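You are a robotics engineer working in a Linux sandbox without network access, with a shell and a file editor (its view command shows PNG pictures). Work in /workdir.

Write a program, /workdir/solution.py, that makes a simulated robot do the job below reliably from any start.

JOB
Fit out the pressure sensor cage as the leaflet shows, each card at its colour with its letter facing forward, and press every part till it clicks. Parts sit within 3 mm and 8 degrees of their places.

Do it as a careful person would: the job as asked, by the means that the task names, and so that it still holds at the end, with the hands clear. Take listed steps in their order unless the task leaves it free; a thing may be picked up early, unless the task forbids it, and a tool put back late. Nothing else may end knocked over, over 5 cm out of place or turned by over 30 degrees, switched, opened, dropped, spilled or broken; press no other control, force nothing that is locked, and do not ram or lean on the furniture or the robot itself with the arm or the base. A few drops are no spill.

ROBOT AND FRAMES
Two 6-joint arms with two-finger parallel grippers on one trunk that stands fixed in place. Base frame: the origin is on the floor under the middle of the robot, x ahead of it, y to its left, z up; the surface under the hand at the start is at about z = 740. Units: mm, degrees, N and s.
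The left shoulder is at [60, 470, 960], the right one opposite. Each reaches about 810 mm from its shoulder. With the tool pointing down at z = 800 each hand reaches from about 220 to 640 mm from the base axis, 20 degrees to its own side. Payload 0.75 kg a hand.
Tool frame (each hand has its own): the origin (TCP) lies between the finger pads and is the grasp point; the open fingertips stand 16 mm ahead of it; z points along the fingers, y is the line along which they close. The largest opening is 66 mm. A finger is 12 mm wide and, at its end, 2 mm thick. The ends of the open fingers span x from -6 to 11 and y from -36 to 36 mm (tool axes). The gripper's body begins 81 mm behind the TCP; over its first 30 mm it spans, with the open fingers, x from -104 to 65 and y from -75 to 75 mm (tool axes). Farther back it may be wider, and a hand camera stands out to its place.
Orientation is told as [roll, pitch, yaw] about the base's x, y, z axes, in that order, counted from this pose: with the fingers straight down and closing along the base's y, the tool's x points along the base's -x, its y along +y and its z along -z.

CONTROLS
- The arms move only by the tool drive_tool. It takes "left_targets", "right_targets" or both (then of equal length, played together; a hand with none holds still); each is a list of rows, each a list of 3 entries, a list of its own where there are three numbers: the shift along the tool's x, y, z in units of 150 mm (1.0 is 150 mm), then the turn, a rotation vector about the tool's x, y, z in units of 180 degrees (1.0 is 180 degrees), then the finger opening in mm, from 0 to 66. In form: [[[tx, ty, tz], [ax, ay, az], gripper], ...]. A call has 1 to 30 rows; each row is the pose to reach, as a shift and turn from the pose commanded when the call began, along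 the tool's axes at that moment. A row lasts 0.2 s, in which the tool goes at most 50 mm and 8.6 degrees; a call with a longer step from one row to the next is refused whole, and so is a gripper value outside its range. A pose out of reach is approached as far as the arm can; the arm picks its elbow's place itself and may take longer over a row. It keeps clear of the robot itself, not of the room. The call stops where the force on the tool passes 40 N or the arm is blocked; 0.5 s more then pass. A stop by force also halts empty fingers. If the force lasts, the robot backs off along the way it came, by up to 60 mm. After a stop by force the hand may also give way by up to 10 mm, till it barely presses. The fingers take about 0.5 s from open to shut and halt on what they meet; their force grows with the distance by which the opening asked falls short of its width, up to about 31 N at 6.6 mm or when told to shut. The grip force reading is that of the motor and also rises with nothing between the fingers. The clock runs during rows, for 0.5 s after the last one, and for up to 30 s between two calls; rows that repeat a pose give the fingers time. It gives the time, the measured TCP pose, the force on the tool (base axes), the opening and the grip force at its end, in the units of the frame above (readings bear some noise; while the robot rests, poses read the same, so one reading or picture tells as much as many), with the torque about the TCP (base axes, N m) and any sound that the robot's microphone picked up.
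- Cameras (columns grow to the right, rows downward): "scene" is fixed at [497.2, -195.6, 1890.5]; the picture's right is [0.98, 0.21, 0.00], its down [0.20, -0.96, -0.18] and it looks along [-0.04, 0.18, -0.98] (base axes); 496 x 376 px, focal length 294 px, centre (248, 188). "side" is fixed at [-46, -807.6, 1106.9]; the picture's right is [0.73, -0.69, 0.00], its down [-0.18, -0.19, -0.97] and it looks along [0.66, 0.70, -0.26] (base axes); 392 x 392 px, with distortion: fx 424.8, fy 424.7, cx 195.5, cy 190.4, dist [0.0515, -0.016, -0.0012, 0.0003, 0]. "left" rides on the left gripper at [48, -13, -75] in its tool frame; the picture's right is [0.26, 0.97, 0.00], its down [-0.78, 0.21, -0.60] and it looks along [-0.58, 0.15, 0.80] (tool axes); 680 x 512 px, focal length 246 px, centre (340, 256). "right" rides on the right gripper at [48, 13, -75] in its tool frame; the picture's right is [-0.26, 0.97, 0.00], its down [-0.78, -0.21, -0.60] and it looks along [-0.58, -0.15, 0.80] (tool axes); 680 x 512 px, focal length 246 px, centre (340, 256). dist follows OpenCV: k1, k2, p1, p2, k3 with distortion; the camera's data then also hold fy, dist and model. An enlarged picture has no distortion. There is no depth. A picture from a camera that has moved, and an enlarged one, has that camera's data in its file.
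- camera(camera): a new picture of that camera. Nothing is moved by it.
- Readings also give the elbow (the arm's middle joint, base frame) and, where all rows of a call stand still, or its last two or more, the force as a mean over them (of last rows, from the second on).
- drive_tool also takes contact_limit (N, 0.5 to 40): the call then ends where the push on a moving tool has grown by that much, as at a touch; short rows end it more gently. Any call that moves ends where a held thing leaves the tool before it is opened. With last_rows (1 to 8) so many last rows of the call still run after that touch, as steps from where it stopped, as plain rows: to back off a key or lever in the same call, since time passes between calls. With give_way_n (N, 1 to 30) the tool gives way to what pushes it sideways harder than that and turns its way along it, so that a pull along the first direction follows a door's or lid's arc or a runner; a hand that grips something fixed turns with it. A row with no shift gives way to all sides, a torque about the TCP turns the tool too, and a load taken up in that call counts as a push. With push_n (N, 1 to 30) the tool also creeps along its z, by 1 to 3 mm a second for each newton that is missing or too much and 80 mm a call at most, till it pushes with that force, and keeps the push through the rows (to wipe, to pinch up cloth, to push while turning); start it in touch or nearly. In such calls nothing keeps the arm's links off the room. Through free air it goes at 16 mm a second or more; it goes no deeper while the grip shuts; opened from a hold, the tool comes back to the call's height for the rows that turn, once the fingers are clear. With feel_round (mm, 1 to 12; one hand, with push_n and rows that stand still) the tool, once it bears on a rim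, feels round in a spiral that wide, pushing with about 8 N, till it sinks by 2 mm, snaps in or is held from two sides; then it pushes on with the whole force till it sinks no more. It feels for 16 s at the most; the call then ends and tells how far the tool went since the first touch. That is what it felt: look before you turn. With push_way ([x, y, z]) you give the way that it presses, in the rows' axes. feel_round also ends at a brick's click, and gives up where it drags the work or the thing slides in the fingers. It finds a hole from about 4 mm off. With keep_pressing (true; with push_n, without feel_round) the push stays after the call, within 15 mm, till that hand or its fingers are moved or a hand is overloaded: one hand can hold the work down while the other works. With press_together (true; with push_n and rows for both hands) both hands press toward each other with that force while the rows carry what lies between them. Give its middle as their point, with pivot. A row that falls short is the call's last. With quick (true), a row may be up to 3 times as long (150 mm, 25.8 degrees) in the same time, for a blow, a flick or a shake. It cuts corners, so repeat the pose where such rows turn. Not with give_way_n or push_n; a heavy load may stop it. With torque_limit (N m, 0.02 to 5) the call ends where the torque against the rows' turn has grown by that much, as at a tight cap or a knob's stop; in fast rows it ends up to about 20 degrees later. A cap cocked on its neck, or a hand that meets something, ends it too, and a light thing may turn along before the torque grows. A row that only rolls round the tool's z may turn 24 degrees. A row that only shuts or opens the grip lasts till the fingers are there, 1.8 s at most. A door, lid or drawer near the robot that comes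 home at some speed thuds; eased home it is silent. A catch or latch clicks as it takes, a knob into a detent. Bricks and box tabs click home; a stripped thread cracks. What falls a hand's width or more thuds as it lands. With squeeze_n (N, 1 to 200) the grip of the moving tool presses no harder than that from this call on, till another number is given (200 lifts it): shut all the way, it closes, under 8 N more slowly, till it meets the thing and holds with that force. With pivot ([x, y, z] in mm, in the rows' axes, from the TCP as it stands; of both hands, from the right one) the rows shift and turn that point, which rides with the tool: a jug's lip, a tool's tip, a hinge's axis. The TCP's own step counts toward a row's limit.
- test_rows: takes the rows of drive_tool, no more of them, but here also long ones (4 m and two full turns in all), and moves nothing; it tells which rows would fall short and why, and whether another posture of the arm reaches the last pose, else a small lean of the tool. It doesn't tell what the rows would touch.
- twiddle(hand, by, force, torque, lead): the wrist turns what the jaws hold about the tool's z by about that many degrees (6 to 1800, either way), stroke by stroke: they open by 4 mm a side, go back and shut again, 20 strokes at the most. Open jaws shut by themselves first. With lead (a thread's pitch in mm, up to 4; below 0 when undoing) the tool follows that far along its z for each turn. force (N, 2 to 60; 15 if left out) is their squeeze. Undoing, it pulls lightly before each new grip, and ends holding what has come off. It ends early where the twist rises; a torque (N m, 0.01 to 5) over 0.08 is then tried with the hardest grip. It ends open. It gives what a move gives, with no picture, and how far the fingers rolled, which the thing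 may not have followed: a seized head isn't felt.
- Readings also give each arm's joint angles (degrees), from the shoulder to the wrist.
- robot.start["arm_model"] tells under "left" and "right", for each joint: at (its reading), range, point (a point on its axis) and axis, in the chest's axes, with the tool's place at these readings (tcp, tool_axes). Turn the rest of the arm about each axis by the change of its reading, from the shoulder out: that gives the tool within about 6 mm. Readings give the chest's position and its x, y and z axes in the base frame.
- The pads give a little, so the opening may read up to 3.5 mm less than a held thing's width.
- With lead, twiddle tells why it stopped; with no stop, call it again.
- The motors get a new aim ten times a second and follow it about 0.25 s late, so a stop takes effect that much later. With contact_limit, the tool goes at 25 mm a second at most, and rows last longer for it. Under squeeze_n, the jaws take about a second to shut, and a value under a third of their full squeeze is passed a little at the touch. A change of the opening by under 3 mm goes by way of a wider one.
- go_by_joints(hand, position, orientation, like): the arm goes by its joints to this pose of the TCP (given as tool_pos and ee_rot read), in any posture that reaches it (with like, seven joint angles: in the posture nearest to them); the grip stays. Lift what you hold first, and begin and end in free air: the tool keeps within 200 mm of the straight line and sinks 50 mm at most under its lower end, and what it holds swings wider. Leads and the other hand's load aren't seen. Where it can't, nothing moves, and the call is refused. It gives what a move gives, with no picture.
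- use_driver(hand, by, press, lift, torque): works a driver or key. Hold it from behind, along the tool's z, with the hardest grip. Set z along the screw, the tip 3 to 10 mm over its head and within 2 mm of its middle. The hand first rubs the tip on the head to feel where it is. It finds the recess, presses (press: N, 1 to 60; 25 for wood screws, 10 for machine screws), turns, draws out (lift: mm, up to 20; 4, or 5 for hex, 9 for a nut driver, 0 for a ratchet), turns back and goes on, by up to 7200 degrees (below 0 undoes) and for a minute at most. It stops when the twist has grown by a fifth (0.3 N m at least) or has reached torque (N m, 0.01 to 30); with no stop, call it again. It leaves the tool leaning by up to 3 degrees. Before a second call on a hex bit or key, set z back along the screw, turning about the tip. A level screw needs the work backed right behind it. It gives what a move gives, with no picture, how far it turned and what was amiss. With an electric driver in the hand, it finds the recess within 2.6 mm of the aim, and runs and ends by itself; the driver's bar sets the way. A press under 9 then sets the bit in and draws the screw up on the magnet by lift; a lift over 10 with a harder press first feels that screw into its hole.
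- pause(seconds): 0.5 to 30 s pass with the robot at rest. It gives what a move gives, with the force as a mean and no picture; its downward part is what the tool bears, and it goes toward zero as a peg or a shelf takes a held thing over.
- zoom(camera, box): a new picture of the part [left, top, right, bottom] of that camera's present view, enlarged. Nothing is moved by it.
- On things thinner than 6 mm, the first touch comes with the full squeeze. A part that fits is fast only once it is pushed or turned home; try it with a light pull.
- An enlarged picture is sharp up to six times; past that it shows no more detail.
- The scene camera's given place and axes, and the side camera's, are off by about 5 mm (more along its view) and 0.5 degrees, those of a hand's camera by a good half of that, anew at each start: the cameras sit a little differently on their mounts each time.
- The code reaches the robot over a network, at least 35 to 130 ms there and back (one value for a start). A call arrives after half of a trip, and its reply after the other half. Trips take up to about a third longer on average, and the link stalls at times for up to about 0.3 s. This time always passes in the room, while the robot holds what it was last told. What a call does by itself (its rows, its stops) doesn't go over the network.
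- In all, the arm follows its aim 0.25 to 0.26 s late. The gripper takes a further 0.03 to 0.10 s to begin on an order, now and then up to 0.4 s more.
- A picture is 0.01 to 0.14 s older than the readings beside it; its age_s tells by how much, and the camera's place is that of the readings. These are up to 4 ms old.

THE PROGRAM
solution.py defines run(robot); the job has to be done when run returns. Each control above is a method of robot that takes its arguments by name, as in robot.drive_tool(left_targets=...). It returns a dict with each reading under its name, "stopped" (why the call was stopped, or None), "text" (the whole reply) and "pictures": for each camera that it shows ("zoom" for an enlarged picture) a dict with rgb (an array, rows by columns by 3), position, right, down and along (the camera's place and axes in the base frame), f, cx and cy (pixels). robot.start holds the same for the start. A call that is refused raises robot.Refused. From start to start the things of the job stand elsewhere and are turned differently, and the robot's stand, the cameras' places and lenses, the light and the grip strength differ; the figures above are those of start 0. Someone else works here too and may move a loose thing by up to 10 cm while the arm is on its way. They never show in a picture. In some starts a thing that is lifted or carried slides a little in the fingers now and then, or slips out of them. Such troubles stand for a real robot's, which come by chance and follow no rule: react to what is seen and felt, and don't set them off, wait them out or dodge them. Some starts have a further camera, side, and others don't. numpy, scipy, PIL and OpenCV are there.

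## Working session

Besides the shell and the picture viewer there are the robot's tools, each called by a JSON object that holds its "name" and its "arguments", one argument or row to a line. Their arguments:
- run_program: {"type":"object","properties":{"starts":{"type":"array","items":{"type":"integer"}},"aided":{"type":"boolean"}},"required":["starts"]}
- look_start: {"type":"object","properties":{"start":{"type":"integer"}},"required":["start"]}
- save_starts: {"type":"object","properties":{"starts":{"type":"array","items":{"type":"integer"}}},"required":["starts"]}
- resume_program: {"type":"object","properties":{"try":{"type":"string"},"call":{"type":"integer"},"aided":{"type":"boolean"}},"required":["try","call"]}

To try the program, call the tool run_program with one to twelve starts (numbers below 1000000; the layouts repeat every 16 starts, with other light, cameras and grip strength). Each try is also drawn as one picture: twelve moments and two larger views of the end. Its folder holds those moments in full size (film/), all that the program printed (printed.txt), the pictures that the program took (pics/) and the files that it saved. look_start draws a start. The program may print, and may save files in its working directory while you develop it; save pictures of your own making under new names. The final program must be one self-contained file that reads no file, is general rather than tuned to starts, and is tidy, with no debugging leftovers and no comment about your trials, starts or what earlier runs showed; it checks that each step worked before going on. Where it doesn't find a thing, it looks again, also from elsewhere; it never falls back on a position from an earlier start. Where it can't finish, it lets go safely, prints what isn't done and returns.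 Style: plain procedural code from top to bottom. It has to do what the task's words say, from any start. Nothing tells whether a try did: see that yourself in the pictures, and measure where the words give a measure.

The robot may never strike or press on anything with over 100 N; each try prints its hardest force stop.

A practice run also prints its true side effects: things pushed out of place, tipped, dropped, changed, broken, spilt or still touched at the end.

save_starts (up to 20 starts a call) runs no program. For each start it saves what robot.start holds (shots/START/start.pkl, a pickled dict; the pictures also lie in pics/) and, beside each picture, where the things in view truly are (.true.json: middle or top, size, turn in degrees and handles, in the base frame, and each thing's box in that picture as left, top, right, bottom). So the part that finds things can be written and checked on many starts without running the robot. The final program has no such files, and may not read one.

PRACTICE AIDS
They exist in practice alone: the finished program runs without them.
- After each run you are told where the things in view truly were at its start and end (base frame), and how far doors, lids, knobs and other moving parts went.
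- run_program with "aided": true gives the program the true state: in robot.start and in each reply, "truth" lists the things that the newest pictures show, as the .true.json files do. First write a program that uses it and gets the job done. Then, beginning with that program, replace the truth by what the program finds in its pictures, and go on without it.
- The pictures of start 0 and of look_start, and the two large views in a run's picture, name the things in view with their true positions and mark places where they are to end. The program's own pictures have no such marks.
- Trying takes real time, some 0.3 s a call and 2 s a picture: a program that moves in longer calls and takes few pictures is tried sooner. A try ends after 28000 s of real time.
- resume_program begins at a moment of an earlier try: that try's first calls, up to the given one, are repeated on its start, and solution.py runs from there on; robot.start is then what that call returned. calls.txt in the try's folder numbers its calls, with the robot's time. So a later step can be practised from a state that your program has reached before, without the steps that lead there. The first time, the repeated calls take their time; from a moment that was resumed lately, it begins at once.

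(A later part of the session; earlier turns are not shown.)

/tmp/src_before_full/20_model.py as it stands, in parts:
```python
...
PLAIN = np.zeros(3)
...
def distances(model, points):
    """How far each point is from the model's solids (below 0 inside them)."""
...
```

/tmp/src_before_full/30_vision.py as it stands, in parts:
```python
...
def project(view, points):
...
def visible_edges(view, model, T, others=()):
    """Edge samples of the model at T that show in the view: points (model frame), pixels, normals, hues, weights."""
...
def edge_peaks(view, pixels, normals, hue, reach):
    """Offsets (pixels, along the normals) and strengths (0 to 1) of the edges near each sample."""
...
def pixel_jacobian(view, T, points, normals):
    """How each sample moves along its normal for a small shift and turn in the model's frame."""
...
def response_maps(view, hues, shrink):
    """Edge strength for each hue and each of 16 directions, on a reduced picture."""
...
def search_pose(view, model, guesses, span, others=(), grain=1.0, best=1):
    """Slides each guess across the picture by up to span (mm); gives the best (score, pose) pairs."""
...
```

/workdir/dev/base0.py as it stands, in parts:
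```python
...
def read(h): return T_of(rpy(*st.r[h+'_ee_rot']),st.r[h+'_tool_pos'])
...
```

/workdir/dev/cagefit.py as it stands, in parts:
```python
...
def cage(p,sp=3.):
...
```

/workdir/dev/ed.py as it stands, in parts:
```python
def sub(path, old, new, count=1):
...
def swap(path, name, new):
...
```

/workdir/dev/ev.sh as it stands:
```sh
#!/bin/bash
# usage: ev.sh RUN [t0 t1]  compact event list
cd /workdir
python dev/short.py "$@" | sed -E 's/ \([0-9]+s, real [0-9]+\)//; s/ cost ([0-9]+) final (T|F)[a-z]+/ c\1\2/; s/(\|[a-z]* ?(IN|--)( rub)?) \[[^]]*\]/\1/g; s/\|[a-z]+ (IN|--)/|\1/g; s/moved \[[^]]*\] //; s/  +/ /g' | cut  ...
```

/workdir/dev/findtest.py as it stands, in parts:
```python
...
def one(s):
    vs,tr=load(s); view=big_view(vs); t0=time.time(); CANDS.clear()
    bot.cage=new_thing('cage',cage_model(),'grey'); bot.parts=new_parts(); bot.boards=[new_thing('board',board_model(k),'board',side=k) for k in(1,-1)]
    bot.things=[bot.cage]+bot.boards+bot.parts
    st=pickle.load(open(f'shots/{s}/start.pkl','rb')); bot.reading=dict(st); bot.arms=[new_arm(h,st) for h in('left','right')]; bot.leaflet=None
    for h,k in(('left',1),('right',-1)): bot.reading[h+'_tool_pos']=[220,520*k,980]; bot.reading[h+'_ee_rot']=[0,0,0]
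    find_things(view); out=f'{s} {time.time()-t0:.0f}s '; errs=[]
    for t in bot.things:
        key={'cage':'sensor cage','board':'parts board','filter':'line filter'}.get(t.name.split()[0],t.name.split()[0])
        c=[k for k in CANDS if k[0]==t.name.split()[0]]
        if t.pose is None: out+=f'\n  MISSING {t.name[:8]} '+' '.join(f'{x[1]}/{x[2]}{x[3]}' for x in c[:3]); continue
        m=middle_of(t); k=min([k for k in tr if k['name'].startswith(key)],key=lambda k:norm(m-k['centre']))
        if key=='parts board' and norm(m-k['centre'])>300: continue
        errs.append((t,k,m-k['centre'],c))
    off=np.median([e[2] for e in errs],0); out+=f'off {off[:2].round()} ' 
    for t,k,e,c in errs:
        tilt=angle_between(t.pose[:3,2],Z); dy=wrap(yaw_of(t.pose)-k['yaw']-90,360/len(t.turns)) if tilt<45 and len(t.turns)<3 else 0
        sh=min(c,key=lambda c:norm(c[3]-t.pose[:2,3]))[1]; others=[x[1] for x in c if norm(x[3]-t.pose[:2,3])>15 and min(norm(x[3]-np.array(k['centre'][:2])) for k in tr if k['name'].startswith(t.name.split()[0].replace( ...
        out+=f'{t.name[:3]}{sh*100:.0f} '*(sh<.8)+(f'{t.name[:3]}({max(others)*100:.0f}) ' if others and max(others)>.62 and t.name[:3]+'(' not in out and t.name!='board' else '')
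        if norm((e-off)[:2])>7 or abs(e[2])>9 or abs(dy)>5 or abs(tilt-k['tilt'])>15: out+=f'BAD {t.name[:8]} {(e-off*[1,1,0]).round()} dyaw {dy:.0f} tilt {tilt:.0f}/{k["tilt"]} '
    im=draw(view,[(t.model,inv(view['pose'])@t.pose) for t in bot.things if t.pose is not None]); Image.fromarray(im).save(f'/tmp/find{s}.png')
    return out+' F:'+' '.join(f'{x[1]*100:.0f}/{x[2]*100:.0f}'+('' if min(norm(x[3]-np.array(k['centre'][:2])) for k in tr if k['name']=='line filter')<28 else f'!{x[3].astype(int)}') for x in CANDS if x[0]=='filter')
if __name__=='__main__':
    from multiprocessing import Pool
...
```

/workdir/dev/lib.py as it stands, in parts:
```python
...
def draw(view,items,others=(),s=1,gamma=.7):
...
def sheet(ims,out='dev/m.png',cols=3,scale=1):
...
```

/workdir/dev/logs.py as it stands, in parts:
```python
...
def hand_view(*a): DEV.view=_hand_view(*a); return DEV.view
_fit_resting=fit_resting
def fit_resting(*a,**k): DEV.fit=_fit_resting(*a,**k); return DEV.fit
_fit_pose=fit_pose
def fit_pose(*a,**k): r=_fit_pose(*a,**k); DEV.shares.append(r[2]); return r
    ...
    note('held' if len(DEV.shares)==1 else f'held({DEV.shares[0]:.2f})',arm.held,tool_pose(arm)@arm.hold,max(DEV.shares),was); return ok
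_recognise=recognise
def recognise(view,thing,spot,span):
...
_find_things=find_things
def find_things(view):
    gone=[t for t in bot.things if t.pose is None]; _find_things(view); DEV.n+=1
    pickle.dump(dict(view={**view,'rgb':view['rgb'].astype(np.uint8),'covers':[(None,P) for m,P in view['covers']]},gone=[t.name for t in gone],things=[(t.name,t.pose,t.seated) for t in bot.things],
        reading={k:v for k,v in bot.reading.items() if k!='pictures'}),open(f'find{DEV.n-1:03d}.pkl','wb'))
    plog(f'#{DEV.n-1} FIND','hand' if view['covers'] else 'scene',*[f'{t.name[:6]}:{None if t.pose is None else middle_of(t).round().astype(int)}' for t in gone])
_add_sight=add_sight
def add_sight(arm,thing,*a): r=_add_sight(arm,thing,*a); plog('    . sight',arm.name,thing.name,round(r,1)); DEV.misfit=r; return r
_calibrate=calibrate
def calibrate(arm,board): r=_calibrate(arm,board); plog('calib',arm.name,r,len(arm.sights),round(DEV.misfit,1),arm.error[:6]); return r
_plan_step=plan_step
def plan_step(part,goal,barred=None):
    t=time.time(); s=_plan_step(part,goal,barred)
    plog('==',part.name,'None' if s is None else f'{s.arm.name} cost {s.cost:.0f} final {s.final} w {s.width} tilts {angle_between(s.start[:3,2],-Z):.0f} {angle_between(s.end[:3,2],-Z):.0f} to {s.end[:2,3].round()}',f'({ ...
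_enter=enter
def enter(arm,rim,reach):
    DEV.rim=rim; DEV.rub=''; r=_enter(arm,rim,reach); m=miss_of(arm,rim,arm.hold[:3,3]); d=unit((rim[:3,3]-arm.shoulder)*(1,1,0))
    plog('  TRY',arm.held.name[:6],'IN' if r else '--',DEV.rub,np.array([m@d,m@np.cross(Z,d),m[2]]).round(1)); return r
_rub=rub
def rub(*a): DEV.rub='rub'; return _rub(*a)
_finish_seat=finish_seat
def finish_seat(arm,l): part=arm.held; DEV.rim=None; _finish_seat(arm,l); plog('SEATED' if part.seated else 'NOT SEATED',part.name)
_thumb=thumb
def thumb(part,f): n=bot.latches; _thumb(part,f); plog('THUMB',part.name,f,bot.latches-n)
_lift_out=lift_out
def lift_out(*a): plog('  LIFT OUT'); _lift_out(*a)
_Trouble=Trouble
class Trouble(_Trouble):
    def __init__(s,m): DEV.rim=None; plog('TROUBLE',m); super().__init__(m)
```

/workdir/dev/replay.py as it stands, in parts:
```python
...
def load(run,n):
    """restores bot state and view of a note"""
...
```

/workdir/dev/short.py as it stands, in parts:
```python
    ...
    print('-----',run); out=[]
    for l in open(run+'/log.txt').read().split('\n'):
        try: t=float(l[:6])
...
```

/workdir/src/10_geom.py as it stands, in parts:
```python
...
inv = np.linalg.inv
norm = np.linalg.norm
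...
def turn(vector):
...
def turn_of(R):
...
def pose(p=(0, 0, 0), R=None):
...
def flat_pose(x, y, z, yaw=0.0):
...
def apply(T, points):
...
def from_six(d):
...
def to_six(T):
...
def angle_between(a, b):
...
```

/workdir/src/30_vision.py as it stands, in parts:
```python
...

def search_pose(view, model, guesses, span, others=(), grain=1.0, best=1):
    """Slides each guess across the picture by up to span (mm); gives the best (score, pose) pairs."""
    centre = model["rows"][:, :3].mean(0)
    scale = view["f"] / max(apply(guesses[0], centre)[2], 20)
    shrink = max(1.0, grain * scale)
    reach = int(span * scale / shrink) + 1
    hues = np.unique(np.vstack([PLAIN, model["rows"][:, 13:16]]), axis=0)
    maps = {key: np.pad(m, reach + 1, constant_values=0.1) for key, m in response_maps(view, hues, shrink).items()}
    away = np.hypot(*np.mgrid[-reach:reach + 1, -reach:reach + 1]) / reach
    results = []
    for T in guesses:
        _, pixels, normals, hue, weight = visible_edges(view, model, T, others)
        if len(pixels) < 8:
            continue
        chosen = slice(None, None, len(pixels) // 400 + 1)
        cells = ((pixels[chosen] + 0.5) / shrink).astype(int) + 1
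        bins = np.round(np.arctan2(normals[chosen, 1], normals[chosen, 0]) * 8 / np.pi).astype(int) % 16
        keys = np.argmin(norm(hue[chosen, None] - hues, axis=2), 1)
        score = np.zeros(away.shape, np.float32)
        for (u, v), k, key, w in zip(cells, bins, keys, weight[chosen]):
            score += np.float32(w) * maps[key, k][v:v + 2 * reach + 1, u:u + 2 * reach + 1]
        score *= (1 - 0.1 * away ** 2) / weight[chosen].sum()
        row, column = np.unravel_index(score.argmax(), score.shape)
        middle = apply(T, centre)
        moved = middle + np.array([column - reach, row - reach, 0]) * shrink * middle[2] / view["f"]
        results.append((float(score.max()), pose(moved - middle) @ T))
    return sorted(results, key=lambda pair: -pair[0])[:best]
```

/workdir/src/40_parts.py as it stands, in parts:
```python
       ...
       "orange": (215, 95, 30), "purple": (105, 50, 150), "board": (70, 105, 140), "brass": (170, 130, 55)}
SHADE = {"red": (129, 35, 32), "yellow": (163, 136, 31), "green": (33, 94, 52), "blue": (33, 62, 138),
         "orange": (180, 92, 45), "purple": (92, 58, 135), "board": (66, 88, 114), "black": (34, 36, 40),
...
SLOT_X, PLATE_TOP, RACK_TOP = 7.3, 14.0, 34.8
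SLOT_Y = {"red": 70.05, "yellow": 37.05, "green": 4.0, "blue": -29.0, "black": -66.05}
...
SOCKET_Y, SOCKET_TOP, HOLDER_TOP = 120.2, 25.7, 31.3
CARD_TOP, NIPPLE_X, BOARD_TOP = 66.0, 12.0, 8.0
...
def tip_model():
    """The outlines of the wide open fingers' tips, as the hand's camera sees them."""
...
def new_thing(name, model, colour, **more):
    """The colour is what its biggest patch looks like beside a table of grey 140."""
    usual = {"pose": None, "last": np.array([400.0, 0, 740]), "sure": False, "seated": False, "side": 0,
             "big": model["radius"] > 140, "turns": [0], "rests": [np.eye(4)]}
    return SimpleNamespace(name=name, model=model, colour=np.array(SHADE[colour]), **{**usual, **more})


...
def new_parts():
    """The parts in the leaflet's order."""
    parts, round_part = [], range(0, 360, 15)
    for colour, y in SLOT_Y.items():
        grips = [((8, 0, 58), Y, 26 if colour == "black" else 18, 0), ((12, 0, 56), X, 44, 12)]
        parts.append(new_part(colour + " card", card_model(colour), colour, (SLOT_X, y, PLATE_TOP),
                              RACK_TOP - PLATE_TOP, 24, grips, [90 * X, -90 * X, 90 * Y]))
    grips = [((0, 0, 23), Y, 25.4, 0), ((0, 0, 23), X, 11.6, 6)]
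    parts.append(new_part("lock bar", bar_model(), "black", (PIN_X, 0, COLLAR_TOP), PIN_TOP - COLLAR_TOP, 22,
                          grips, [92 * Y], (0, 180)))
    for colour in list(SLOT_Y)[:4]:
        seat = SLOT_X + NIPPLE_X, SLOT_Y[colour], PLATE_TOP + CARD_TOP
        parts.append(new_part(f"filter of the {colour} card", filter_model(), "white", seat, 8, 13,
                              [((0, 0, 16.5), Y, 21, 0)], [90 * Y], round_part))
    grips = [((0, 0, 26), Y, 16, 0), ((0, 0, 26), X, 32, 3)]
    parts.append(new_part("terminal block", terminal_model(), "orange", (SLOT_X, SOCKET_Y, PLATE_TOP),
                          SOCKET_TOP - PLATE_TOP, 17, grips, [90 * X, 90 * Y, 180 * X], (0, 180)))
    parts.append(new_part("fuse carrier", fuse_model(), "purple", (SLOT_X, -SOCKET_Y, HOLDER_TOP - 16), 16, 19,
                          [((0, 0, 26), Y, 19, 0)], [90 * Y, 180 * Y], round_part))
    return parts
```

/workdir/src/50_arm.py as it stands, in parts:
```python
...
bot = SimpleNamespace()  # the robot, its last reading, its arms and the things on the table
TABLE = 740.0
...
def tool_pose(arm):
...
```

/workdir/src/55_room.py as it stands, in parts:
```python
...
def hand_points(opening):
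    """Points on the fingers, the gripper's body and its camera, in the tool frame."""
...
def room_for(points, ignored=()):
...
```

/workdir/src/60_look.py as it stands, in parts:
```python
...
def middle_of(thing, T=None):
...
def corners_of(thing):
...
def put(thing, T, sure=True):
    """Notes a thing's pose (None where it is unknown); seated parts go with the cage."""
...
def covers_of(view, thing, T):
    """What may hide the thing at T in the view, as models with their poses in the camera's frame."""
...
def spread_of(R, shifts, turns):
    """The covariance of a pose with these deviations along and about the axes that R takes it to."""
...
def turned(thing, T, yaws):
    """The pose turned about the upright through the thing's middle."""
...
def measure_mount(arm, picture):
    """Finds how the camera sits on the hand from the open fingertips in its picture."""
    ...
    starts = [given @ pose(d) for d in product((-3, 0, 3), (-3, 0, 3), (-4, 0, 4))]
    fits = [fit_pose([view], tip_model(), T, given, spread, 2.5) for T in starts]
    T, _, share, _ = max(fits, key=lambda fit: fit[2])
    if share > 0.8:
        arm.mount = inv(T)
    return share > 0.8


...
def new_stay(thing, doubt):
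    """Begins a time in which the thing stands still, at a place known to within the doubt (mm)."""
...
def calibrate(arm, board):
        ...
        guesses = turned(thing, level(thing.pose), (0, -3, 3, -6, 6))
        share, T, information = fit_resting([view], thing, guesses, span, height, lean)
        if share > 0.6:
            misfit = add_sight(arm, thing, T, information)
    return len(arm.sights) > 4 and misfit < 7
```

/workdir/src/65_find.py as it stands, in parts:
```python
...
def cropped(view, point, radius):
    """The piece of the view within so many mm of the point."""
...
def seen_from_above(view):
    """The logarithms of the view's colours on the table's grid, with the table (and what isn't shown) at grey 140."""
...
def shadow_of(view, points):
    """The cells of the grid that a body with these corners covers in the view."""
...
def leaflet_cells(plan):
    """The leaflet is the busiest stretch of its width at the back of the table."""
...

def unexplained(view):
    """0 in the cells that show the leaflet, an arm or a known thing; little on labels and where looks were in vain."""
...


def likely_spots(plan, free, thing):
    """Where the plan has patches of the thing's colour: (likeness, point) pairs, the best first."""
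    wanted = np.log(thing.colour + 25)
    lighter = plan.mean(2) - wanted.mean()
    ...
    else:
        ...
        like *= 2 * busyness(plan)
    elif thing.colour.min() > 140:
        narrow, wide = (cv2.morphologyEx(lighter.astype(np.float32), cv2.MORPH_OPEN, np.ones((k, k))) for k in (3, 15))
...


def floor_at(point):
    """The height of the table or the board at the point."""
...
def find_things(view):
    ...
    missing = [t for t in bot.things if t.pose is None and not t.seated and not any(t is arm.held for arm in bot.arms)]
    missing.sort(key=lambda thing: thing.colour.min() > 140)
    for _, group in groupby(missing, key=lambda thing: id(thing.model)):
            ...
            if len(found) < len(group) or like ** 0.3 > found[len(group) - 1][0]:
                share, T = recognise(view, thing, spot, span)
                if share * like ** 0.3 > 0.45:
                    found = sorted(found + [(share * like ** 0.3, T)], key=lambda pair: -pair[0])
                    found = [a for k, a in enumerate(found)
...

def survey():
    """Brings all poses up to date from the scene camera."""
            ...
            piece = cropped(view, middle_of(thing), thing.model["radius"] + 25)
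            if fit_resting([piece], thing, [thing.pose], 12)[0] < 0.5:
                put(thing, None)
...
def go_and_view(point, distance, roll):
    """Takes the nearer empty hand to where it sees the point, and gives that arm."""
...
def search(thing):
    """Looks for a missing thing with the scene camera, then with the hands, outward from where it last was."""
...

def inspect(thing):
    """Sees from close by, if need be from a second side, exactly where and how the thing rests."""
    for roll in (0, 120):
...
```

View /workdir/dev/m.png

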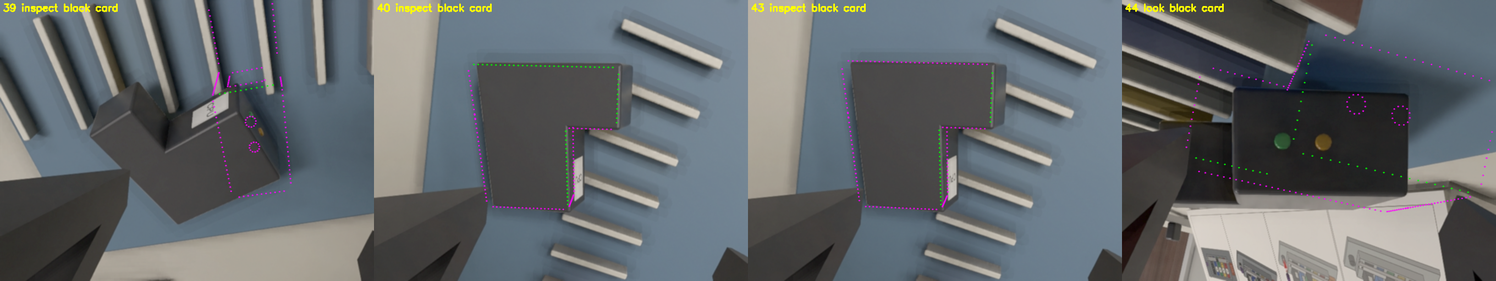

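```bash
cd /workdir
grep -n "fit_resting\|fit_pose\|search_pose\|recognise" src/*.py dev/logs.py | cut -c1-170; cat > /tmp/e2.py <<'E'
import sys; sys.path.insert(0,'dev')
from ed import sub,swap
swap('30_','fit_pose','''
def fit_pose(view, model, T, prior, spread, reach, others=()):
    """Pulls the model's edges onto the picture's edges, from reach (mm) away at the most.

    The pose is held near the prior by its covariance (spread). Gives the pose, the information matrix
    of the picture alone, the share of edges that were found, and the evidence, which grows with their number.
    """
    stiffness = inv(spread)
    for stage in (1.0, 0.45, 0.2, 0.0):
        points, pixels, normals, hue, weight = visible_edges(view, model, T, others)
        if len(points) < 6:
            return SimpleNamespace(pose=T, information=np.zeros((6, 6)), share=0.0, evidence=-np.inf)
        scale = view["f"] / np.median(apply(T, points)[:, 2])
        finest = max(0.8, 0.16 * scale)
        width = max(finest, 0.5 * stage * reach * scale)
        offsets, strength = edge_peaks(view, pixels, normals, hue, int(2.5 * width) + 2)
        for shrink in (1.0, 1.0, 0.8, 0.65, 0.5):
            now = np.sum((project(view, apply(T, points)) - pixels) * normals, 1)
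            sigma = max(finest, width * shrink)
            gaps = offsets - now[:, None]
            likely = strength * np.exp(-0.5 * (gaps / sigma) ** 2)
            mass = likely.sum(1)
            gap = np.sum(likely * gaps, 1) / (mass + 1e-9)
            trust = weight * mass / (mass + 0.25) / (6 * max(sigma, 0.25 * scale) ** 2)
            J = pixel_jacobian(view, T, points, normals)
            information = J.T @ (trust[:, None] * J)
            pull = J.T @ (trust * gap) - stiffness @ to_six(inv(prior) @ T)
            T = T @ from_six(np.linalg.solve(information + stiffness, pull))
    share = weight @ np.minimum(likely.max(1) / 0.3, 1) / weight.sum() * min(1, len(points) / 40)
    return SimpleNamespace(pose=T, information=information, share=share, evidence=(share - 0.55) * weight.sum())


def likeliest(fits):
    return max(fits, key=lambda fit: fit.evidence)
''')
sub('30_','''def search_pose(view, model, guesses, span, others=(), grain=1.0, best=1):
    """Slides each guess across the picture by up to span (mm); gives the best (score, pose) pairs."""''','''def search_pose(view, model, guesses, span, others, grain):
    """Slides each guess across the picture by up to span (mm); gives the poses, the best first."""''')
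sub('30_','return sorted(results, key=lambda pair: -pair[0])[:best]','return [T for _, T in sorted(results, key=lambda pair: -pair[0])]')
swap('60_','fit_resting','''
def refine(view, thing, T, reach, height, lean):
    """Fits the thing from the pose T, whose height (mm) and lean (degrees) are known that well."""
    start, spread = inv(view["pose"]) @ T, spread_of(T, (15, 15, height), (lean, lean, 10))
    fit = fit_pose(view, thing.model, start, start, spread, reach, covers_of(view, thing, T))
    fit.pose = view["pose"] @ fit.pose
    return fit


def slid(view, thing, guesses, span, grain, covers):
    """The guesses, each moved on its level to where it suits the picture; the best first."""
    camera, level = view["pose"], middle_of(thing, guesses[0])[2]
    found = [camera @ T for T in search_pose(view, thing.model, inv(camera) @ guesses, span, covers, grain)]
    rays = [middle_of(thing, T) - camera[:3, 3] for T in found]
    return [pose(ray * ((level - camera[2, 3]) / ray[2] - 1)) @ T for ray, T in zip(rays, found)]


def fit_resting(view, thing, guesses, span, height=2.0, lean=0.7):
    """Fits a thing that rests like one of the guesses, up to span mm from it."""
    grain = np.clip(span / 25, 0.7, 2.5)
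    found = slid(view, thing, guesses, span, grain, covers_of(view, thing, guesses[0]))
    return refine(view, thing, (found + guesses)[0], 2.5 * grain + 1.5, height, lean)
''')
sub('60_','''    fits = [fit_pose([view], tip_model(), T, given, spread, 2.5) for T in starts]
    T, _, share, _ = max(fits, key=lambda fit: fit[2])
    if share > 0.8:
        arm.mount = inv(T)
    return share > 0.8''','''    fit = max((fit_pose(view, tip_model(), T, given, spread, 2.5) for T in starts), key=lambda fit: fit.share)
    if fit.share > 0.8:
        arm.mount = inv(fit.pose)
    return fit.share > 0.8''')
sub('60_','''        share, T, information = fit_resting([view], thing, guesses, span, height, lean)
        if share > 0.6:
            misfit = add_sight(arm, thing, T, information)''','''        fit = fit_resting(view, thing, guesses, span, height, lean)
        if fit.share > 0.6:
            misfit = add_sight(arm, thing, fit.pose, fit.information)''')
swap('65_','recognise','''
def yaw_step(thing):
    return np.clip(400 / thing.model["radius"], 3, 15)


def recognise(view, thing, spot, span):
    """Fits the thing near the spot in each way that it can rest; gives the likeliest fit."""
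    big, eye = thing.big, view["pose"][:3, 3]
    view = cropped(view, spot, span + 1.3 * thing.model["radius"] + 10)
    fits = []
    for rest in thing.rests:
        middle, upright = middle_of(thing, rest), rest[2, 2] > 0.9
        height = (TABLE if big else floor_at(spot)) + middle[2]
        T = pose(eye + (spot - eye) * (height - eye[2]) / (spot[2] - eye[2]) - middle) @ rest
        sweep = 90 if big else 360 / len(thing.turns) if abs(rest[2, 2]) > 0.9 else 360
        for yaws in np.array_split(np.arange(-sweep / 2, sweep / 2, yaw_step(thing)), 1 + (sweep > 180)):
            fits.append(fit_resting(view, thing, turned(thing, T, yaws), span, 3, 0.4 if big else 2))
            fits[-1].evidence -= 0 if upright else 0.1 * abs(fits[-1].evidence)
    return likeliest(fits)


def recognise_fallen(view, thing, spot, span):
    """Fits the thing near the spot in any attitude, as it may lie on other things; gives the likeliest fit."""
    eye = view["pose"][:3, 3]
    ray = [spot + (eye - spot) * (z - spot[2]) / (eye[2] - spot[2]) for z in TABLE + np.arange(130, 0, -4)]
    half = np.ptp(thing.model["bounds"], axis=0).min() / 2
    middle = next((point for point in ray if room_for(point[None], [thing]) < half + 4), ray[-1])
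    view = cropped(view, middle, span + 1.3 * thing.model["radius"] + 10)
    if len(thing.turns) > 2:
        leans = [turn(angle * Y) for angle in range(0, 181, 15)]
    else:
        leans = [turn(Y * np.degrees(np.arccos(1 - (k + 0.5) / 35))) @ turn(Z * 137.5 * k) for k in range(70)]
    guesses = [pose(middle, turn(Z * yaw) @ R) @ pose(-thing.model["bounds"].mean(0))
               for R in leans for yaw in np.arange(0, 360, max(1.5 * yaw_step(thing), 10) if len(leans) > 20 else 15)]
    grain = np.clip(thing.model["radius"] / 25, 1.2, 3)
    fits = [refine(view, thing, T, 3.5 * grain, 15, 12) for T in slid(view, thing, guesses, span, grain, ())[:40]]
    fits = sorted(fits, key=lambda fit: -fit.evidence)[:6]
    return likeliest(refine(view, thing, fit.pose, reach, 10, 8) for fit in fits for reach in (2 * grain, 4 * grain))
''')
sub('65_','''                share, T = recognise(view, thing, spot, span)
                if share * like ** 0.3 > 0.45:
                    found = sorted(found + [(share * like ** 0.3, T)], key=lambda pair: -pair[0])''','''                fit = recognise(view, thing, spot, span)
                if fit.share * like ** 0.3 > 0.45:
                    found = sorted(found + [(fit.share * like ** 0.3, fit.pose)], key=lambda pair: -pair[0])''')
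sub('65_','fit_resting([piece], thing, [thing.pose], 12)[0] < 0.5','fit_resting(piece, thing, [thing.pose], 12).share < 0.5')
E
python /tmp/e2.py
cat > dev/falltest.py <<'E'
exec(open('dev/replay.py').read())
from multiprocessing import Pool
import re as _re
def one(job):
    run,n=job; d,thing,view=load(run,n); rng=np.random.default_rng(n)
    if thing.big: return
    thing.pose=None; spot=middle_of(thing,d['T'])+np.r_[rng.normal(0,6,2),0]
    t=time.time(); fit=recognise_fallen(view,thing,spot,25); t=time.time()-t
    ang=min(norm(turn_of(inv(d['T']@flat_pose(0,0,0,s))@fit.pose)) for s in thing.turns) if len(thing.turns)<3 else angle_between(d['T'][:3,2],fit.pose[:3,2])
    im=draw(view,[(thing.model,inv(view['pose'])@fit.pose)]); cv2.putText(im,f"{run} {n} {fit.share:.2f}",(5,25),0,.9,(255,255,0),2)
    return run,n,thing.name[:8],round(fit.share,2),round(norm(middle_of(thing,fit.pose)-middle_of(thing,d['T'])),1),round(ang),round(t),cv2.resize(im,(680,512))
if __name__=='__main__':
    jobs=[]
    for a in sys.argv[1:]:
        if ':' in a: jobs+=[(a.split(':')[0],int(n)) for n in a.split(':')[1].split(',')]
        else: jobs+=[(a,int(m)) for m in _re.findall(r'#(\d+) inspect (?!cage)',open(glob.glob(f'runs/{a}*')[0]+'/log.txt').read())]
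    res=[r for r in Pool(os.cpu_count()).map(one,jobs,1) if r]
    bad=[r for r in res if r[4]>4 or r[5]>6]
    for r in bad: print(*r[:7])
    good=[r for r in res if not (r[4]>4 or r[5]>6)]
    print(len(good),'good of',len(res),'share',np.percentile([r[3] for r in good] or [0],[0,50]),'mm',np.percentile([r[4] for r in good] or [0],[50,90]),'time',np.percentile([r[6] for r in res],[50,100]))
    if bad: sheet([r[7] for r in bad[:12]],cols=4,scale=.5)
E
nproc; export OMP_NUM_THREADS=1 OPENBLAS_NUM_THREADS=1; time python dev/falltest.py 024_start34:39,40,42,44 024_start41 024_start45
```

```text
src/30_vision.py:57:def fit_pose(views, model, T, prior, spread, reach, others=()):
src/30_vision.py:116:def search_pose(view, model, guesses, span, others=(), grain=1.0, best=1):
src/60_look.py:60:def fit_resting(views, thing, guesses, span, height=2.0, lean=0.7):
src/60_look.py:65:    found = search_pose(views[0], thing.model, [inv(camera) @ T for T in guesses], span, covers, grain)
src/60_look.py:72:    T, information, share, count = fit_pose(views, thing.model, T, T, spread, 2.5 * grain + 1.5, covers)
src/60_look.py:87:    fits = [fit_pose([view], tip_model(), T, given, spread, 2.5) for T in starts]
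src/60_look.py:165:        share, T, information = fit_resting([view], thing, guesses, span, height, lean)
src/65_find.py:112:def recognise(view, thing, spot, span):
src/65_find.py:124:            share, found, _ = fit_resting([view], thing, turned(thing, T, half), span, *((3, 0.4) if big else (3, 2)))
src/65_find.py:142:                share, T = recognise(view, thing, spot, span)
src/65_find.py:160:            if fit_resting([piece], thing, [thing.pose], 12)[0] < 0.5:
src/65_find.py:190:        share, T = recognise(view, thing, thing.last, 25)
src/80_handle.py:15:    share, T, _ = fit_resting([view], thing, guesses, span, lean=1.5)
src/80_handle.py:29:        T, _, share, count = fit_pose([view], model, prior, prior, spread, 4, view["covers"])
dev/logs.py:31:_fit_resting=fit_resting
dev/logs.py:32:def fit_resting(*a,**k): DEV.fit=_fit_resting(*a,**k); return DEV.fit
dev/logs.py:33:_fit_pose=fit_pose
dev/logs.py:34:def fit_pose(*a,**k): r=_fit_pose(*a,**k); DEV.shares.append(r[2]); return r
dev/logs.py:43:_recognise=recognise
dev/logs.py:44:def recognise(view,thing,spot,span):
dev/logs.py:45:    r=_recognise(view,thing,spot,span)
2
024_start34 39 black ca 0.8 30.4 170 4
024_start34 40 black ca 0.94 5.9 12 4
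024_start34 42 black ca 0.77 5.0 12 4
024_start34 44 black ca 0.71 75.6 178 4
024_start41 37 black ca 0.69 15.7 159 4
25 good of 30 share [0.84 0.94] mm [0.2  0.66] time [4. 5.]
real	0m52.100s
user	1m40.759s
sys	0m0.298s
```

View /workdir/dev/m.png

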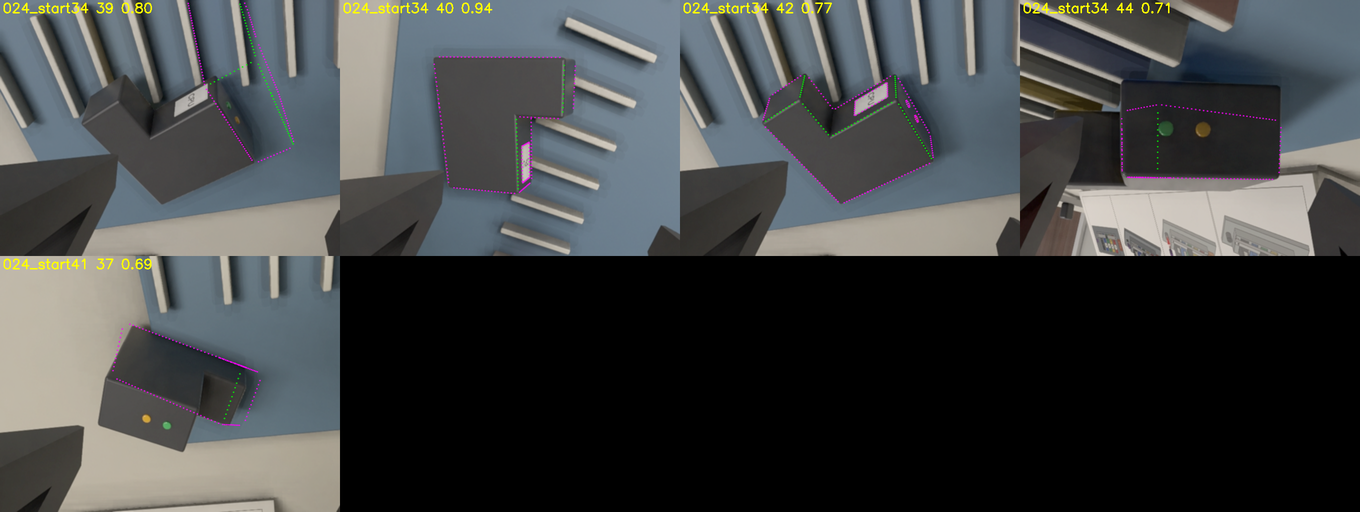

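```bash
cd /workdir && cat > /tmp/e3.py <<'E'
import sys; sys.path.insert(0,'dev')
from ed import sub,swap
swap('30_','search_pose','''
def search_pose(view, model, guesses, span, others, grain):
    """Slides each guess (base frame) on its level by up to span mm, to where it suits the picture; gives the best first."""
    camera, centre = view["pose"], model["bounds"].mean(0)
    scale = view["f"] / max(apply(inv(camera) @ guesses[0], centre)[2], 20)
    shrink = max(1.0, grain * scale)
    reach = int(span * scale / shrink) + 1
    hues = np.unique(np.vstack([PLAIN, model["rows"][:, 13:16]]), axis=0)
    maps = {key: np.pad(m, reach + 1, constant_values=0.1) for key, m in response_maps(view, hues, shrink).items()}
    away = np.hypot(*np.mgrid[-reach:reach + 1, -reach:reach + 1]) / reach
    results = []
    for guess, T in zip(guesses, inv(camera) @ guesses):
        _, pixels, normals, hue, weight = visible_edges(view, model, T, others)
        if len(pixels) < 8:
            continue
        chosen = slice(None, None, len(pixels) // 400 + 1)
        cells = ((pixels[chosen] + 0.5) / shrink).astype(int) + 1
        bins = np.round(np.arctan2(normals[chosen, 1], normals[chosen, 0]) * 8 / np.pi).astype(int) % 16
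        keys = np.argmin(norm(hue[chosen, None] - hues, axis=2), 1)
        score = np.zeros(away.shape, np.float32)
        for (u, v), k, key, w in zip(cells, bins, keys, weight[chosen]):
            score += np.float32(w) * maps[key, k][v:v + 2 * reach + 1, u:u + 2 * reach + 1]
        score *= (1 - 0.1 * away ** 2) / weight[chosen].sum()
        row, column = np.unravel_index(score.argmax(), score.shape)
        middle = apply(T, centre)
        shift = np.array([column - reach, row - reach, 0]) * shrink * middle[2] / view["f"]
        before, after = np.array([middle, middle + shift]) @ camera[:3, :3].T
        results.append((score.max() * weight.sum() ** 0.4, pose(after * before[2] / after[2] - before) @ guess))
    return [T for _, T in sorted(results, key=lambda pair: -pair[0])]
''')
swap('60_','slid','')
sub('60_','found = slid(view, thing, guesses, span, grain, covers_of(view, thing, guesses[0]))','found = search_pose(view, thing.model, guesses, span, covers_of(view, thing, guesses[0]), grain)')
sub('40_','''"side": 0,
             "big"''','''"side": 0,
             "hints": [], "big"''')
sub('40_','''SimpleNamespace(name=name, model=model, colour=np.array(SHADE[colour]), **{**usual, **more})''','''SimpleNamespace(name=name, model=model, colour=colour, **{**usual, **more})''')
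sub('40_','''    """The colour is what its biggest patch looks like beside a table of grey 140."""
''','')
sub('40_','''SHADE = {"red": (129''','''# What the colours look like from above, beside a table of grey 140.
SHADE = {"red": (129''')
sub('40_','''        grips = [((8, 0, 58), Y, 26 if colour == "black" else 18, 0), ((12, 0, 56), X, 44, 12)]
''','''        thickness = 26 if colour == "black" else 18
        grips = [((8, 0, 58), Y, thickness, 0), ((12, 0, 56), X, 44, 12), ((-20, 0, 13), Z, 26, 25),
                 ((-20, 0, 13), Y, thickness, 25), ((22, 0, 16), Y, thickness, 25)]
''')
sub('40_','''((0, 0, 23), X, 11.6, 6)]''','''((0, 0, 23), X, 11.6, 6), ((0, 45, 4), X, 14, 25), ((0, -45, 4), X, 14, 25)]''')

swap('65_','unexplained','''
def unexplained(view, thing):
    """For each cell of the grid: 0 where it shows what could be taken for the thing, little where that is likely."""
    free = 1.0 - bot.leaflet

    def dim(T, xs, ys, zs, left):
        free[shadow_of(view, apply(T, list(product(xs, ys, zs))))] *= left

    for other in [bot.cage] + bot.parts:
        if other.pose is not None:
            landing = (other is bot.cage or other.seated) and other.colour != thing.colour and not thing.big
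            free[shadow_of(view, corners_of(other))] *= 0.7 * landing
    patches = [(colour, -44, y) for colour, y in SLOT_Y.items()] + [("orange", SLOT_X, SOCKET_Y), ("black", SLOT_X, -SOCKET_Y)]
    for colour, x, y in patches if bot.cage.pose is not None else ():
        dim(bot.cage.pose, (x - 16, x + 16), (y - 16, y + 16), (PLATE_TOP, SOCKET_TOP), 0.2 if colour == thing.colour else 1)
    for board in (b for b in bot.boards if b.pose is not None):
        dim(board.pose, (-118, -103), (-57, 57), [BOARD_TOP], 0.3)
        dim(board.pose, (-78, -52), (-68, -42), (BOARD_TOP, 26), 0.3 if board.side < 0 else 1)
    for arm in bot.arms if not view["covers"] else ():
        free[shadow_of(view, apply(tool_pose(arm), np.vstack([hand_points(66), hand_points(66) - 120 * Z])))] = 0
    for point, colour in bot.vain_looks:
        dim(pose(point), (-16, 16), (-16, 16), [0], 0.3 if colour == thing.colour else 1)
    return free
''')
sub('65_','wanted = np.log(thing.colour + 25)','wanted = np.log(np.add(SHADE[thing.colour], 25))')
sub('65_','elif thing.colour.min() > 140:','elif thing.colour == "white":')
sub('65_','thing.colour.min() > 140)','thing.colour == "white")')
swap('65_','recognise_fallen','''
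def ground_behind(view, spot, thing):
    """The point that the view shows at the spot if the thing is left out: on the table or on another thing."""
    eye = view["pose"][:3, 3]
    ray = [spot + (eye - spot) * (z - spot[2]) / (eye[2] - spot[2]) for z in TABLE + np.arange(120, -1, -4)]
    return next(point for point in ray if room_for(point[None], [thing]) < 4)


def recognise_fallen(view, thing, spot, span):
    """Fits the thing near the spot in any attitude, as it may lean on other things; gives the likeliest fit."""
    eye, ground, model = view["pose"][:3, 3], ground_behind(view, spot, thing), thing.model
    if len(thing.turns) > 2:
        leans, step = [turn(angle * Y) for angle in range(0, 181, 15)], 15
    else:
        leans = [turn(Y * np.degrees(np.arccos(1 - (k + 0.5) / 45))) @ turn(Z * 137.5 * k) for k in range(90)]
        step = max(1.5 * yaw_step(thing), 8)
    guesses = []
    for R in leans:
        T = pose(R=R) @ pose(-model["bounds"].mean(0))
        height = min(-apply(T, model["corners"])[:, 2].min() - 4, 40)
        guesses += turned(thing, pose(ground + (eye - ground) * height / (eye - ground)[2]) @ T, np.arange(0, 360, step))
    view, grain = cropped(view, ground, span + 1.3 * model["radius"] + 10), np.clip(model["radius"] / 25, 1.2, 3)
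    fits = [refine(view, thing, T, 3.5 * grain, 15, 12) for T in search_pose(view, model, guesses, span, (), grain)[:60]]
    fits = sorted(fits, key=lambda fit: -fit.evidence)[:8]
    return likeliest(refine(view, thing, fit.pose, reach, 10, 8) for fit in fits for reach in (2 * grain, 4 * grain))
''')
swap('65_','find_things','''
def find_things(view):
    """Gives a pose to each missing thing that the view shows well enough, and hints for where to look closer."""
    plan = seen_from_above(view)
    if bot.leaflet is None:
        bot.leaflet = leaflet_cells(plan)
    missing = [t for t in bot.things if t.pose is None and not t.seated and not any(t is arm.held for arm in bot.arms)]
    missing.sort(key=lambda thing: thing.colour == "white")
    for _, group in groupby(missing, key=lambda thing: id(thing.model)):
        group, found = list(group), []
        thing = group[0]
        span = 70 if thing.big else 0.3 * min(thing.model["radius"], 70) + 4
        spots = likely_spots(plan, unexplained(view, thing), thing)
        grounds = [ground_behind(view, spot, thing) for _, spot in spots]
        for (like, spot), ground in zip(spots, grounds):
            on_cage = bot.cage.pose is not None and distances(bot.cage.model, apply(inv(bot.cage.pose), [spot]))[0] < 3
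            if not on_cage and (len(found) < len(group) or like ** 0.3 > found[len(group) - 1][0]):
                fit = recognise(view, thing, spot, span)
                if fit.share * like ** 0.3 > 0.45:
                    found = sorted(found + [(fit.share * like ** 0.3, fit.pose)], key=lambda pair: -pair[0])
                    found = [a for k, a in enumerate(found)
                             if all(norm(middle_of(thing, a[1]) - middle_of(thing, b[1])) > 17 for b in found[:k])]
        for thing in group:
            ranks = [like / (1 + norm(spot - thing.last) / 250) for like, spot in spots]
            thing.hints = [grounds[k] + 10 * Z for k in np.argsort(ranks)[::-1][:2]]
        for thing, (_, T) in zip(group, found):
            put(thing, level(T) if thing.big else T, sure=False)
            if thing.big:
                new_stay(thing, 25 if view["covers"] else 3)
''')
swap('65_','search','')
swap('65_','inspect','''
def inspect(thing, spot):
    """Sees from close by exactly where and how the thing lies; where one look leaves doubt, two have to agree."""
    views, fits = [], []
    for roll in (0, 120):
        arm = go_and_view(spot, 300 if thing.big else 230, roll)
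        views.append(hand_view(arm, [spot], norm(np.ptp(thing.model["bounds"], axis=0)) / 2 + 30))
        fits.append(recognise(views[-1], thing, spot, 25))
        if fits[-1].share > (0.65 if thing.big else 0.82):
            return put(thing, fits[-1].pose)
    fits += [] if thing.big else [recognise_fallen(view, thing, spot, 35) for view in views]
    pairs = [[refine(view, thing, fit.pose, 4, 3, 2) for view in views] for fit in fits]
    one, other = max(pairs, key=lambda pair: pair[0].evidence + pair[1].evidence)
    apart = norm(middle_of(thing, one.pose) - middle_of(thing, other.pose))
    if min(one.share, other.share) > 0.5 and one.share + other.share > 1.25 and apart < 6:
        return put(thing, likeliest([one, other]).pose)
    bot.vain_looks += [] if thing.big else [(spot, thing.colour)]
    put(thing, None)


def search(thing):
    """Looks for a missing thing with the scene camera, then with the hands, outward from where it last was."""
    spots = [np.array([x, y, TABLE]) for x in (290, 470, 650) for y in (-480, -250, 0, 250, 480)]
    spots = sorted(spots, key=lambda spot: norm(spot - thing.last))
    for spot, roll in [(None, 0), (thing.last, 0), (thing.last, 120)] + [(spot, 0) for spot in spots]:
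        if spot is None:
            survey()
        else:
            find_things(hand_view(go_and_view(spot, 330, roll), [spot], 400 if thing.big else 140))
        for hint in () if thing.big else thing.hints:
            if thing.pose is None:
                inspect(thing, hint)
        if thing.pose is not None:
            return
''')
sub('65_','            inspect(thing)\n','            inspect(thing, thing.last)\n')
sub('80_','''    share, T, _ = fit_resting([view], thing, guesses, span, lean=1.5)
    put(thing, T if share > 0.55 else thing.pose, sure=share > 0.55)''','''    fit = fit_resting(view, thing, guesses, span, lean=1.5)
    if fit.share < 0.75:
        fit = likeliest([fit] + [refine(view, thing, T, 7, *((2, 1.5) if thing.big else (4, 4))) for T in (thing.pose, fit.pose)])
    put(thing, fit.pose if fit.share > 0.55 else thing.pose, sure=fit.share > 0.55)''')
sub('80_','''        T, _, share, count = fit_pose([view], model, prior, prior, spread, 4, view["covers"])
        share = share * min(1, count / 40) - 0.05 * (z != 0)
        if share > best:
            best, hold = share, arm.mount @ T''','''        fit = fit_pose(view, model, prior, prior, spread, 4, view["covers"])
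        share = fit.share - 0.05 * (z != 0)
        if share > best:
            best, hold = share, arm.mount @ fit.pose''')
E
python /tmp/e3.py; export OMP_NUM_THREADS=1 OPENBLAS_NUM_THREADS=1; time python dev/falltest.py 024_start34:40,42,36 024_start41:37 018_start3 018_start8; cat dev/findtest.py; grep -n -A4 "#10 " runs/024_start32/log.txt | cut -c1-150 | head -3;  grep "inspect cage" runs/024_start*/log.txt | cut -c1-150
```

```text
024_start34 40 black ca 0.94 5.9 12 6
024_start34 42 black ca 0.77 5.0 12 6
018_start8 40 black ca 0.7 12.5 178 7
018_start8 51 lock bar 0.91 7.1 2 7
018_start8 125 filter o 0.56 26.5 111 2
018_start8 126 filter o 0.59 11.7 95 2
018_start8 136 filter o 0.53 12.1 8 2
018_start8 137 filter o 0.49 23.4 2 2
24 good of 32 share [0.81 0.94] mm [0.2 0.6] time [4.5 8. ]
import sys; sys.path.insert(0,'dev')
from ortho import *
import lib
CANDS=[]
lib.note=lambda kind,thing,view,T,share,like: CANDS.append((thing.name.split()[0],round(float(share),2),round(float(like),2),T[:2,3].round()))
def big_view(vs):
    v=vs[0]; f,c=4*v['f'],4*(v['c']+.5)-.5; rgb=cv2.resize(v['raw'],None,fx=4,fy=4,interpolation=cv2.INTER_CUBIC)
    u,w=np.meshgrid(np.arange(1984),np.arange(1504)); rays=np.dstack([(u-c[0])/f,(w-c[1])/f,0*u+1.])*1000
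    for t in vs[1:]:
        px=project(t,rays@(inv(t['pose'])@v['pose'])[:3,:3].T).astype(np.float32); m=np.minimum(px,[495,375]-px).min(2)>2
        rgb[m]=cv2.remap(t['raw'],px,None,cv2.INTER_CUBIC)[m]
    return {**make_view(dict(rgb=rgb,f=f,cx=c[0]+.5,cy=c[1]+.5)),'pose':v['pose'],'covers':[]}
def one(s):
    vs,tr=load(s); view=big_view(vs); t0=time.time(); CANDS.clear()
    bot.cage=new_thing('cage',cage_model(),'grey'); bot.parts=new_parts(); bot.boards=[new_thing('board',board_model(k),'board',side=k) for k in(1,-1)]
    bot.things=[bot.cage]+bot.boards+bot.parts
    st=pickle.load(open(f'shots/{s}/start.pkl','rb')); bot.reading=dict(st); bot.arms=[new_arm(h,st) for h in('left','right')]; bot.leaflet=None
    for h,k in(('left',1),('right',-1)): bot.reading[h+'_tool_pos']=[220,520*k,980]; bot.reading[h+'_ee_rot']=[0,0,0]
    find_things(view); out=f'{s} {time.time()-t0:.0f}s '; errs=[]
    for t in bot.things:
        key={'cage':'sensor cage','board':'parts board','filter':'line filter'}.get(t.name.split()[0],t.name.split()[0])
        c=[k for k in CANDS if k[0]==t.name.split()[0]]
        if t.pose is None: out+=f'\n  MISSING {t.name[:8]} '+' '.join(f'{x[1]}/{x[2]}{x[3]}' for x in c[:3]); continue
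        m=middle_of(t); k=min([k for k in tr if k['name'].startswith(key)],key=lambda k:norm(m-k['centre']))
        if key=='parts board' and norm(m-k['centre'])>300: continue
        errs.append((t,k,m-k['centre'],c))
    off=np.median([e[2] for e in errs],0); out+=f'off {off[:2].round()} ' 
    for t,k,e,c in errs:
        tilt=angle_between(t.pose[:3,2],Z); dy=wrap(yaw_of(t.pose)-k['yaw']-90,360/len(t.turns)) if tilt<45 and len(t.turns)<3 else 0
        sh=min(c,key=lambda c:norm(c[3]-t.pose[:2,3]))[1]; others=[x[1] for x in c if norm(x[3]-t.pose[:2,3])>15 and min(norm(x[3]-np.array(k['centre'][:2])) for k in tr if k['name'].startswith(t.name.split()[0].replace('filter','line').replace('cage','sensor').replace('board','parts')))>35]
        out+=f'{t.name[:3]}{sh*100:.0f} '*(sh<.8)+(f'{t.name[:3]}({max(others)*100:.0f}) ' if others and max(others)>.62 and t.name[:3]+'(' not in out and t.name!='board' else '')
        if norm((e-off)[:2])>7 or abs(e[2])>9 or abs(dy)>5 or abs(tilt-k['tilt'])>15: out+=f'BAD {t.name[:8]} {(e-off*[1,1,0]).round()} dyaw {dy:.0f} tilt {tilt:.0f}/{k["tilt"]} '
    im=draw(view,[(t.model,inv(view['pose'])@t.pose) for t in bot.things if t.pose is not None]); Image.fromarray(im).save(f'/tmp/find{s}.png')
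    return out+' F:'+' '.join(f'{x[1]*100:.0f}/{x[2]*100:.0f}'+('' if min(norm(x[3]-np.array(k['centre'][:2])) for k in tr if k['name']=='line filter')<28 else f'!{x[3].astype(int)}') for x in CANDS if x[0]=='filter')
if __name__=='__main__':
    from multiprocessing import Pool
    print('\n'.join(Pool(2).map(one,[int(a) for a in sys.argv[1:]] or range(16))))
89: 123.4 #10 look cage share 0.36 moved [-2.1  4.6  0.8  0.3  2.2 -3.7] at [595.8  50.2 740.2] up 1.0
90- 123.4 TROUBLE the cage is not where it was
91- 126.3     . l move/travel 9 [540.2 109.9 955.3] F [-0.2 -0.9 -0.9] w 66.1 
runs/024_start32/log.txt: 126.3 #11 inspect cage share 0.94 moved [-14.1   5.4  -0.2  -0.3   0.1  -0. ] at [583.8  51.  739.3] up 1.0
runs/024_start32/log.txt: 334.1 #48 inspect cage share 0.93 moved [ 0.8  0.1 -0.8 -0.3  0.4  0. ] at [331.2  33.2 739.2] up 1.0
runs/024_start32/log.txt: 960.2 #117 inspect cage share 0.86 moved [-9.8 -2.3 -2.4 -1.1 -0.7 -0.5] at [331.   33.3 739.7] up 1.0
runs/024_start41/log.txt: 115.6 #7 inspect cage share 0.10 moved [  0.6 -34.1   1.9  -0.1  -0.1   3.5] at [578.7 -21.6 741.8] up 1.0
runs/024_start41/log.txt: 121.2 #8 inspect cage share 0.17 moved [-25.8 -14.2  -0.4  -0.2  -0.2  18.3] at [552.2  -1.8 739.6] up 1.0
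runs/024_start41/log.txt: 134.5 #10 inspect cage share 0.91 moved [ 0.6  0.3 -1.7  0.3  0.   0.1] at [499.1 -10.9 738.3] up 1.0
real	1m16.969s
user	2m31.941s
sys	0m0.232s
```

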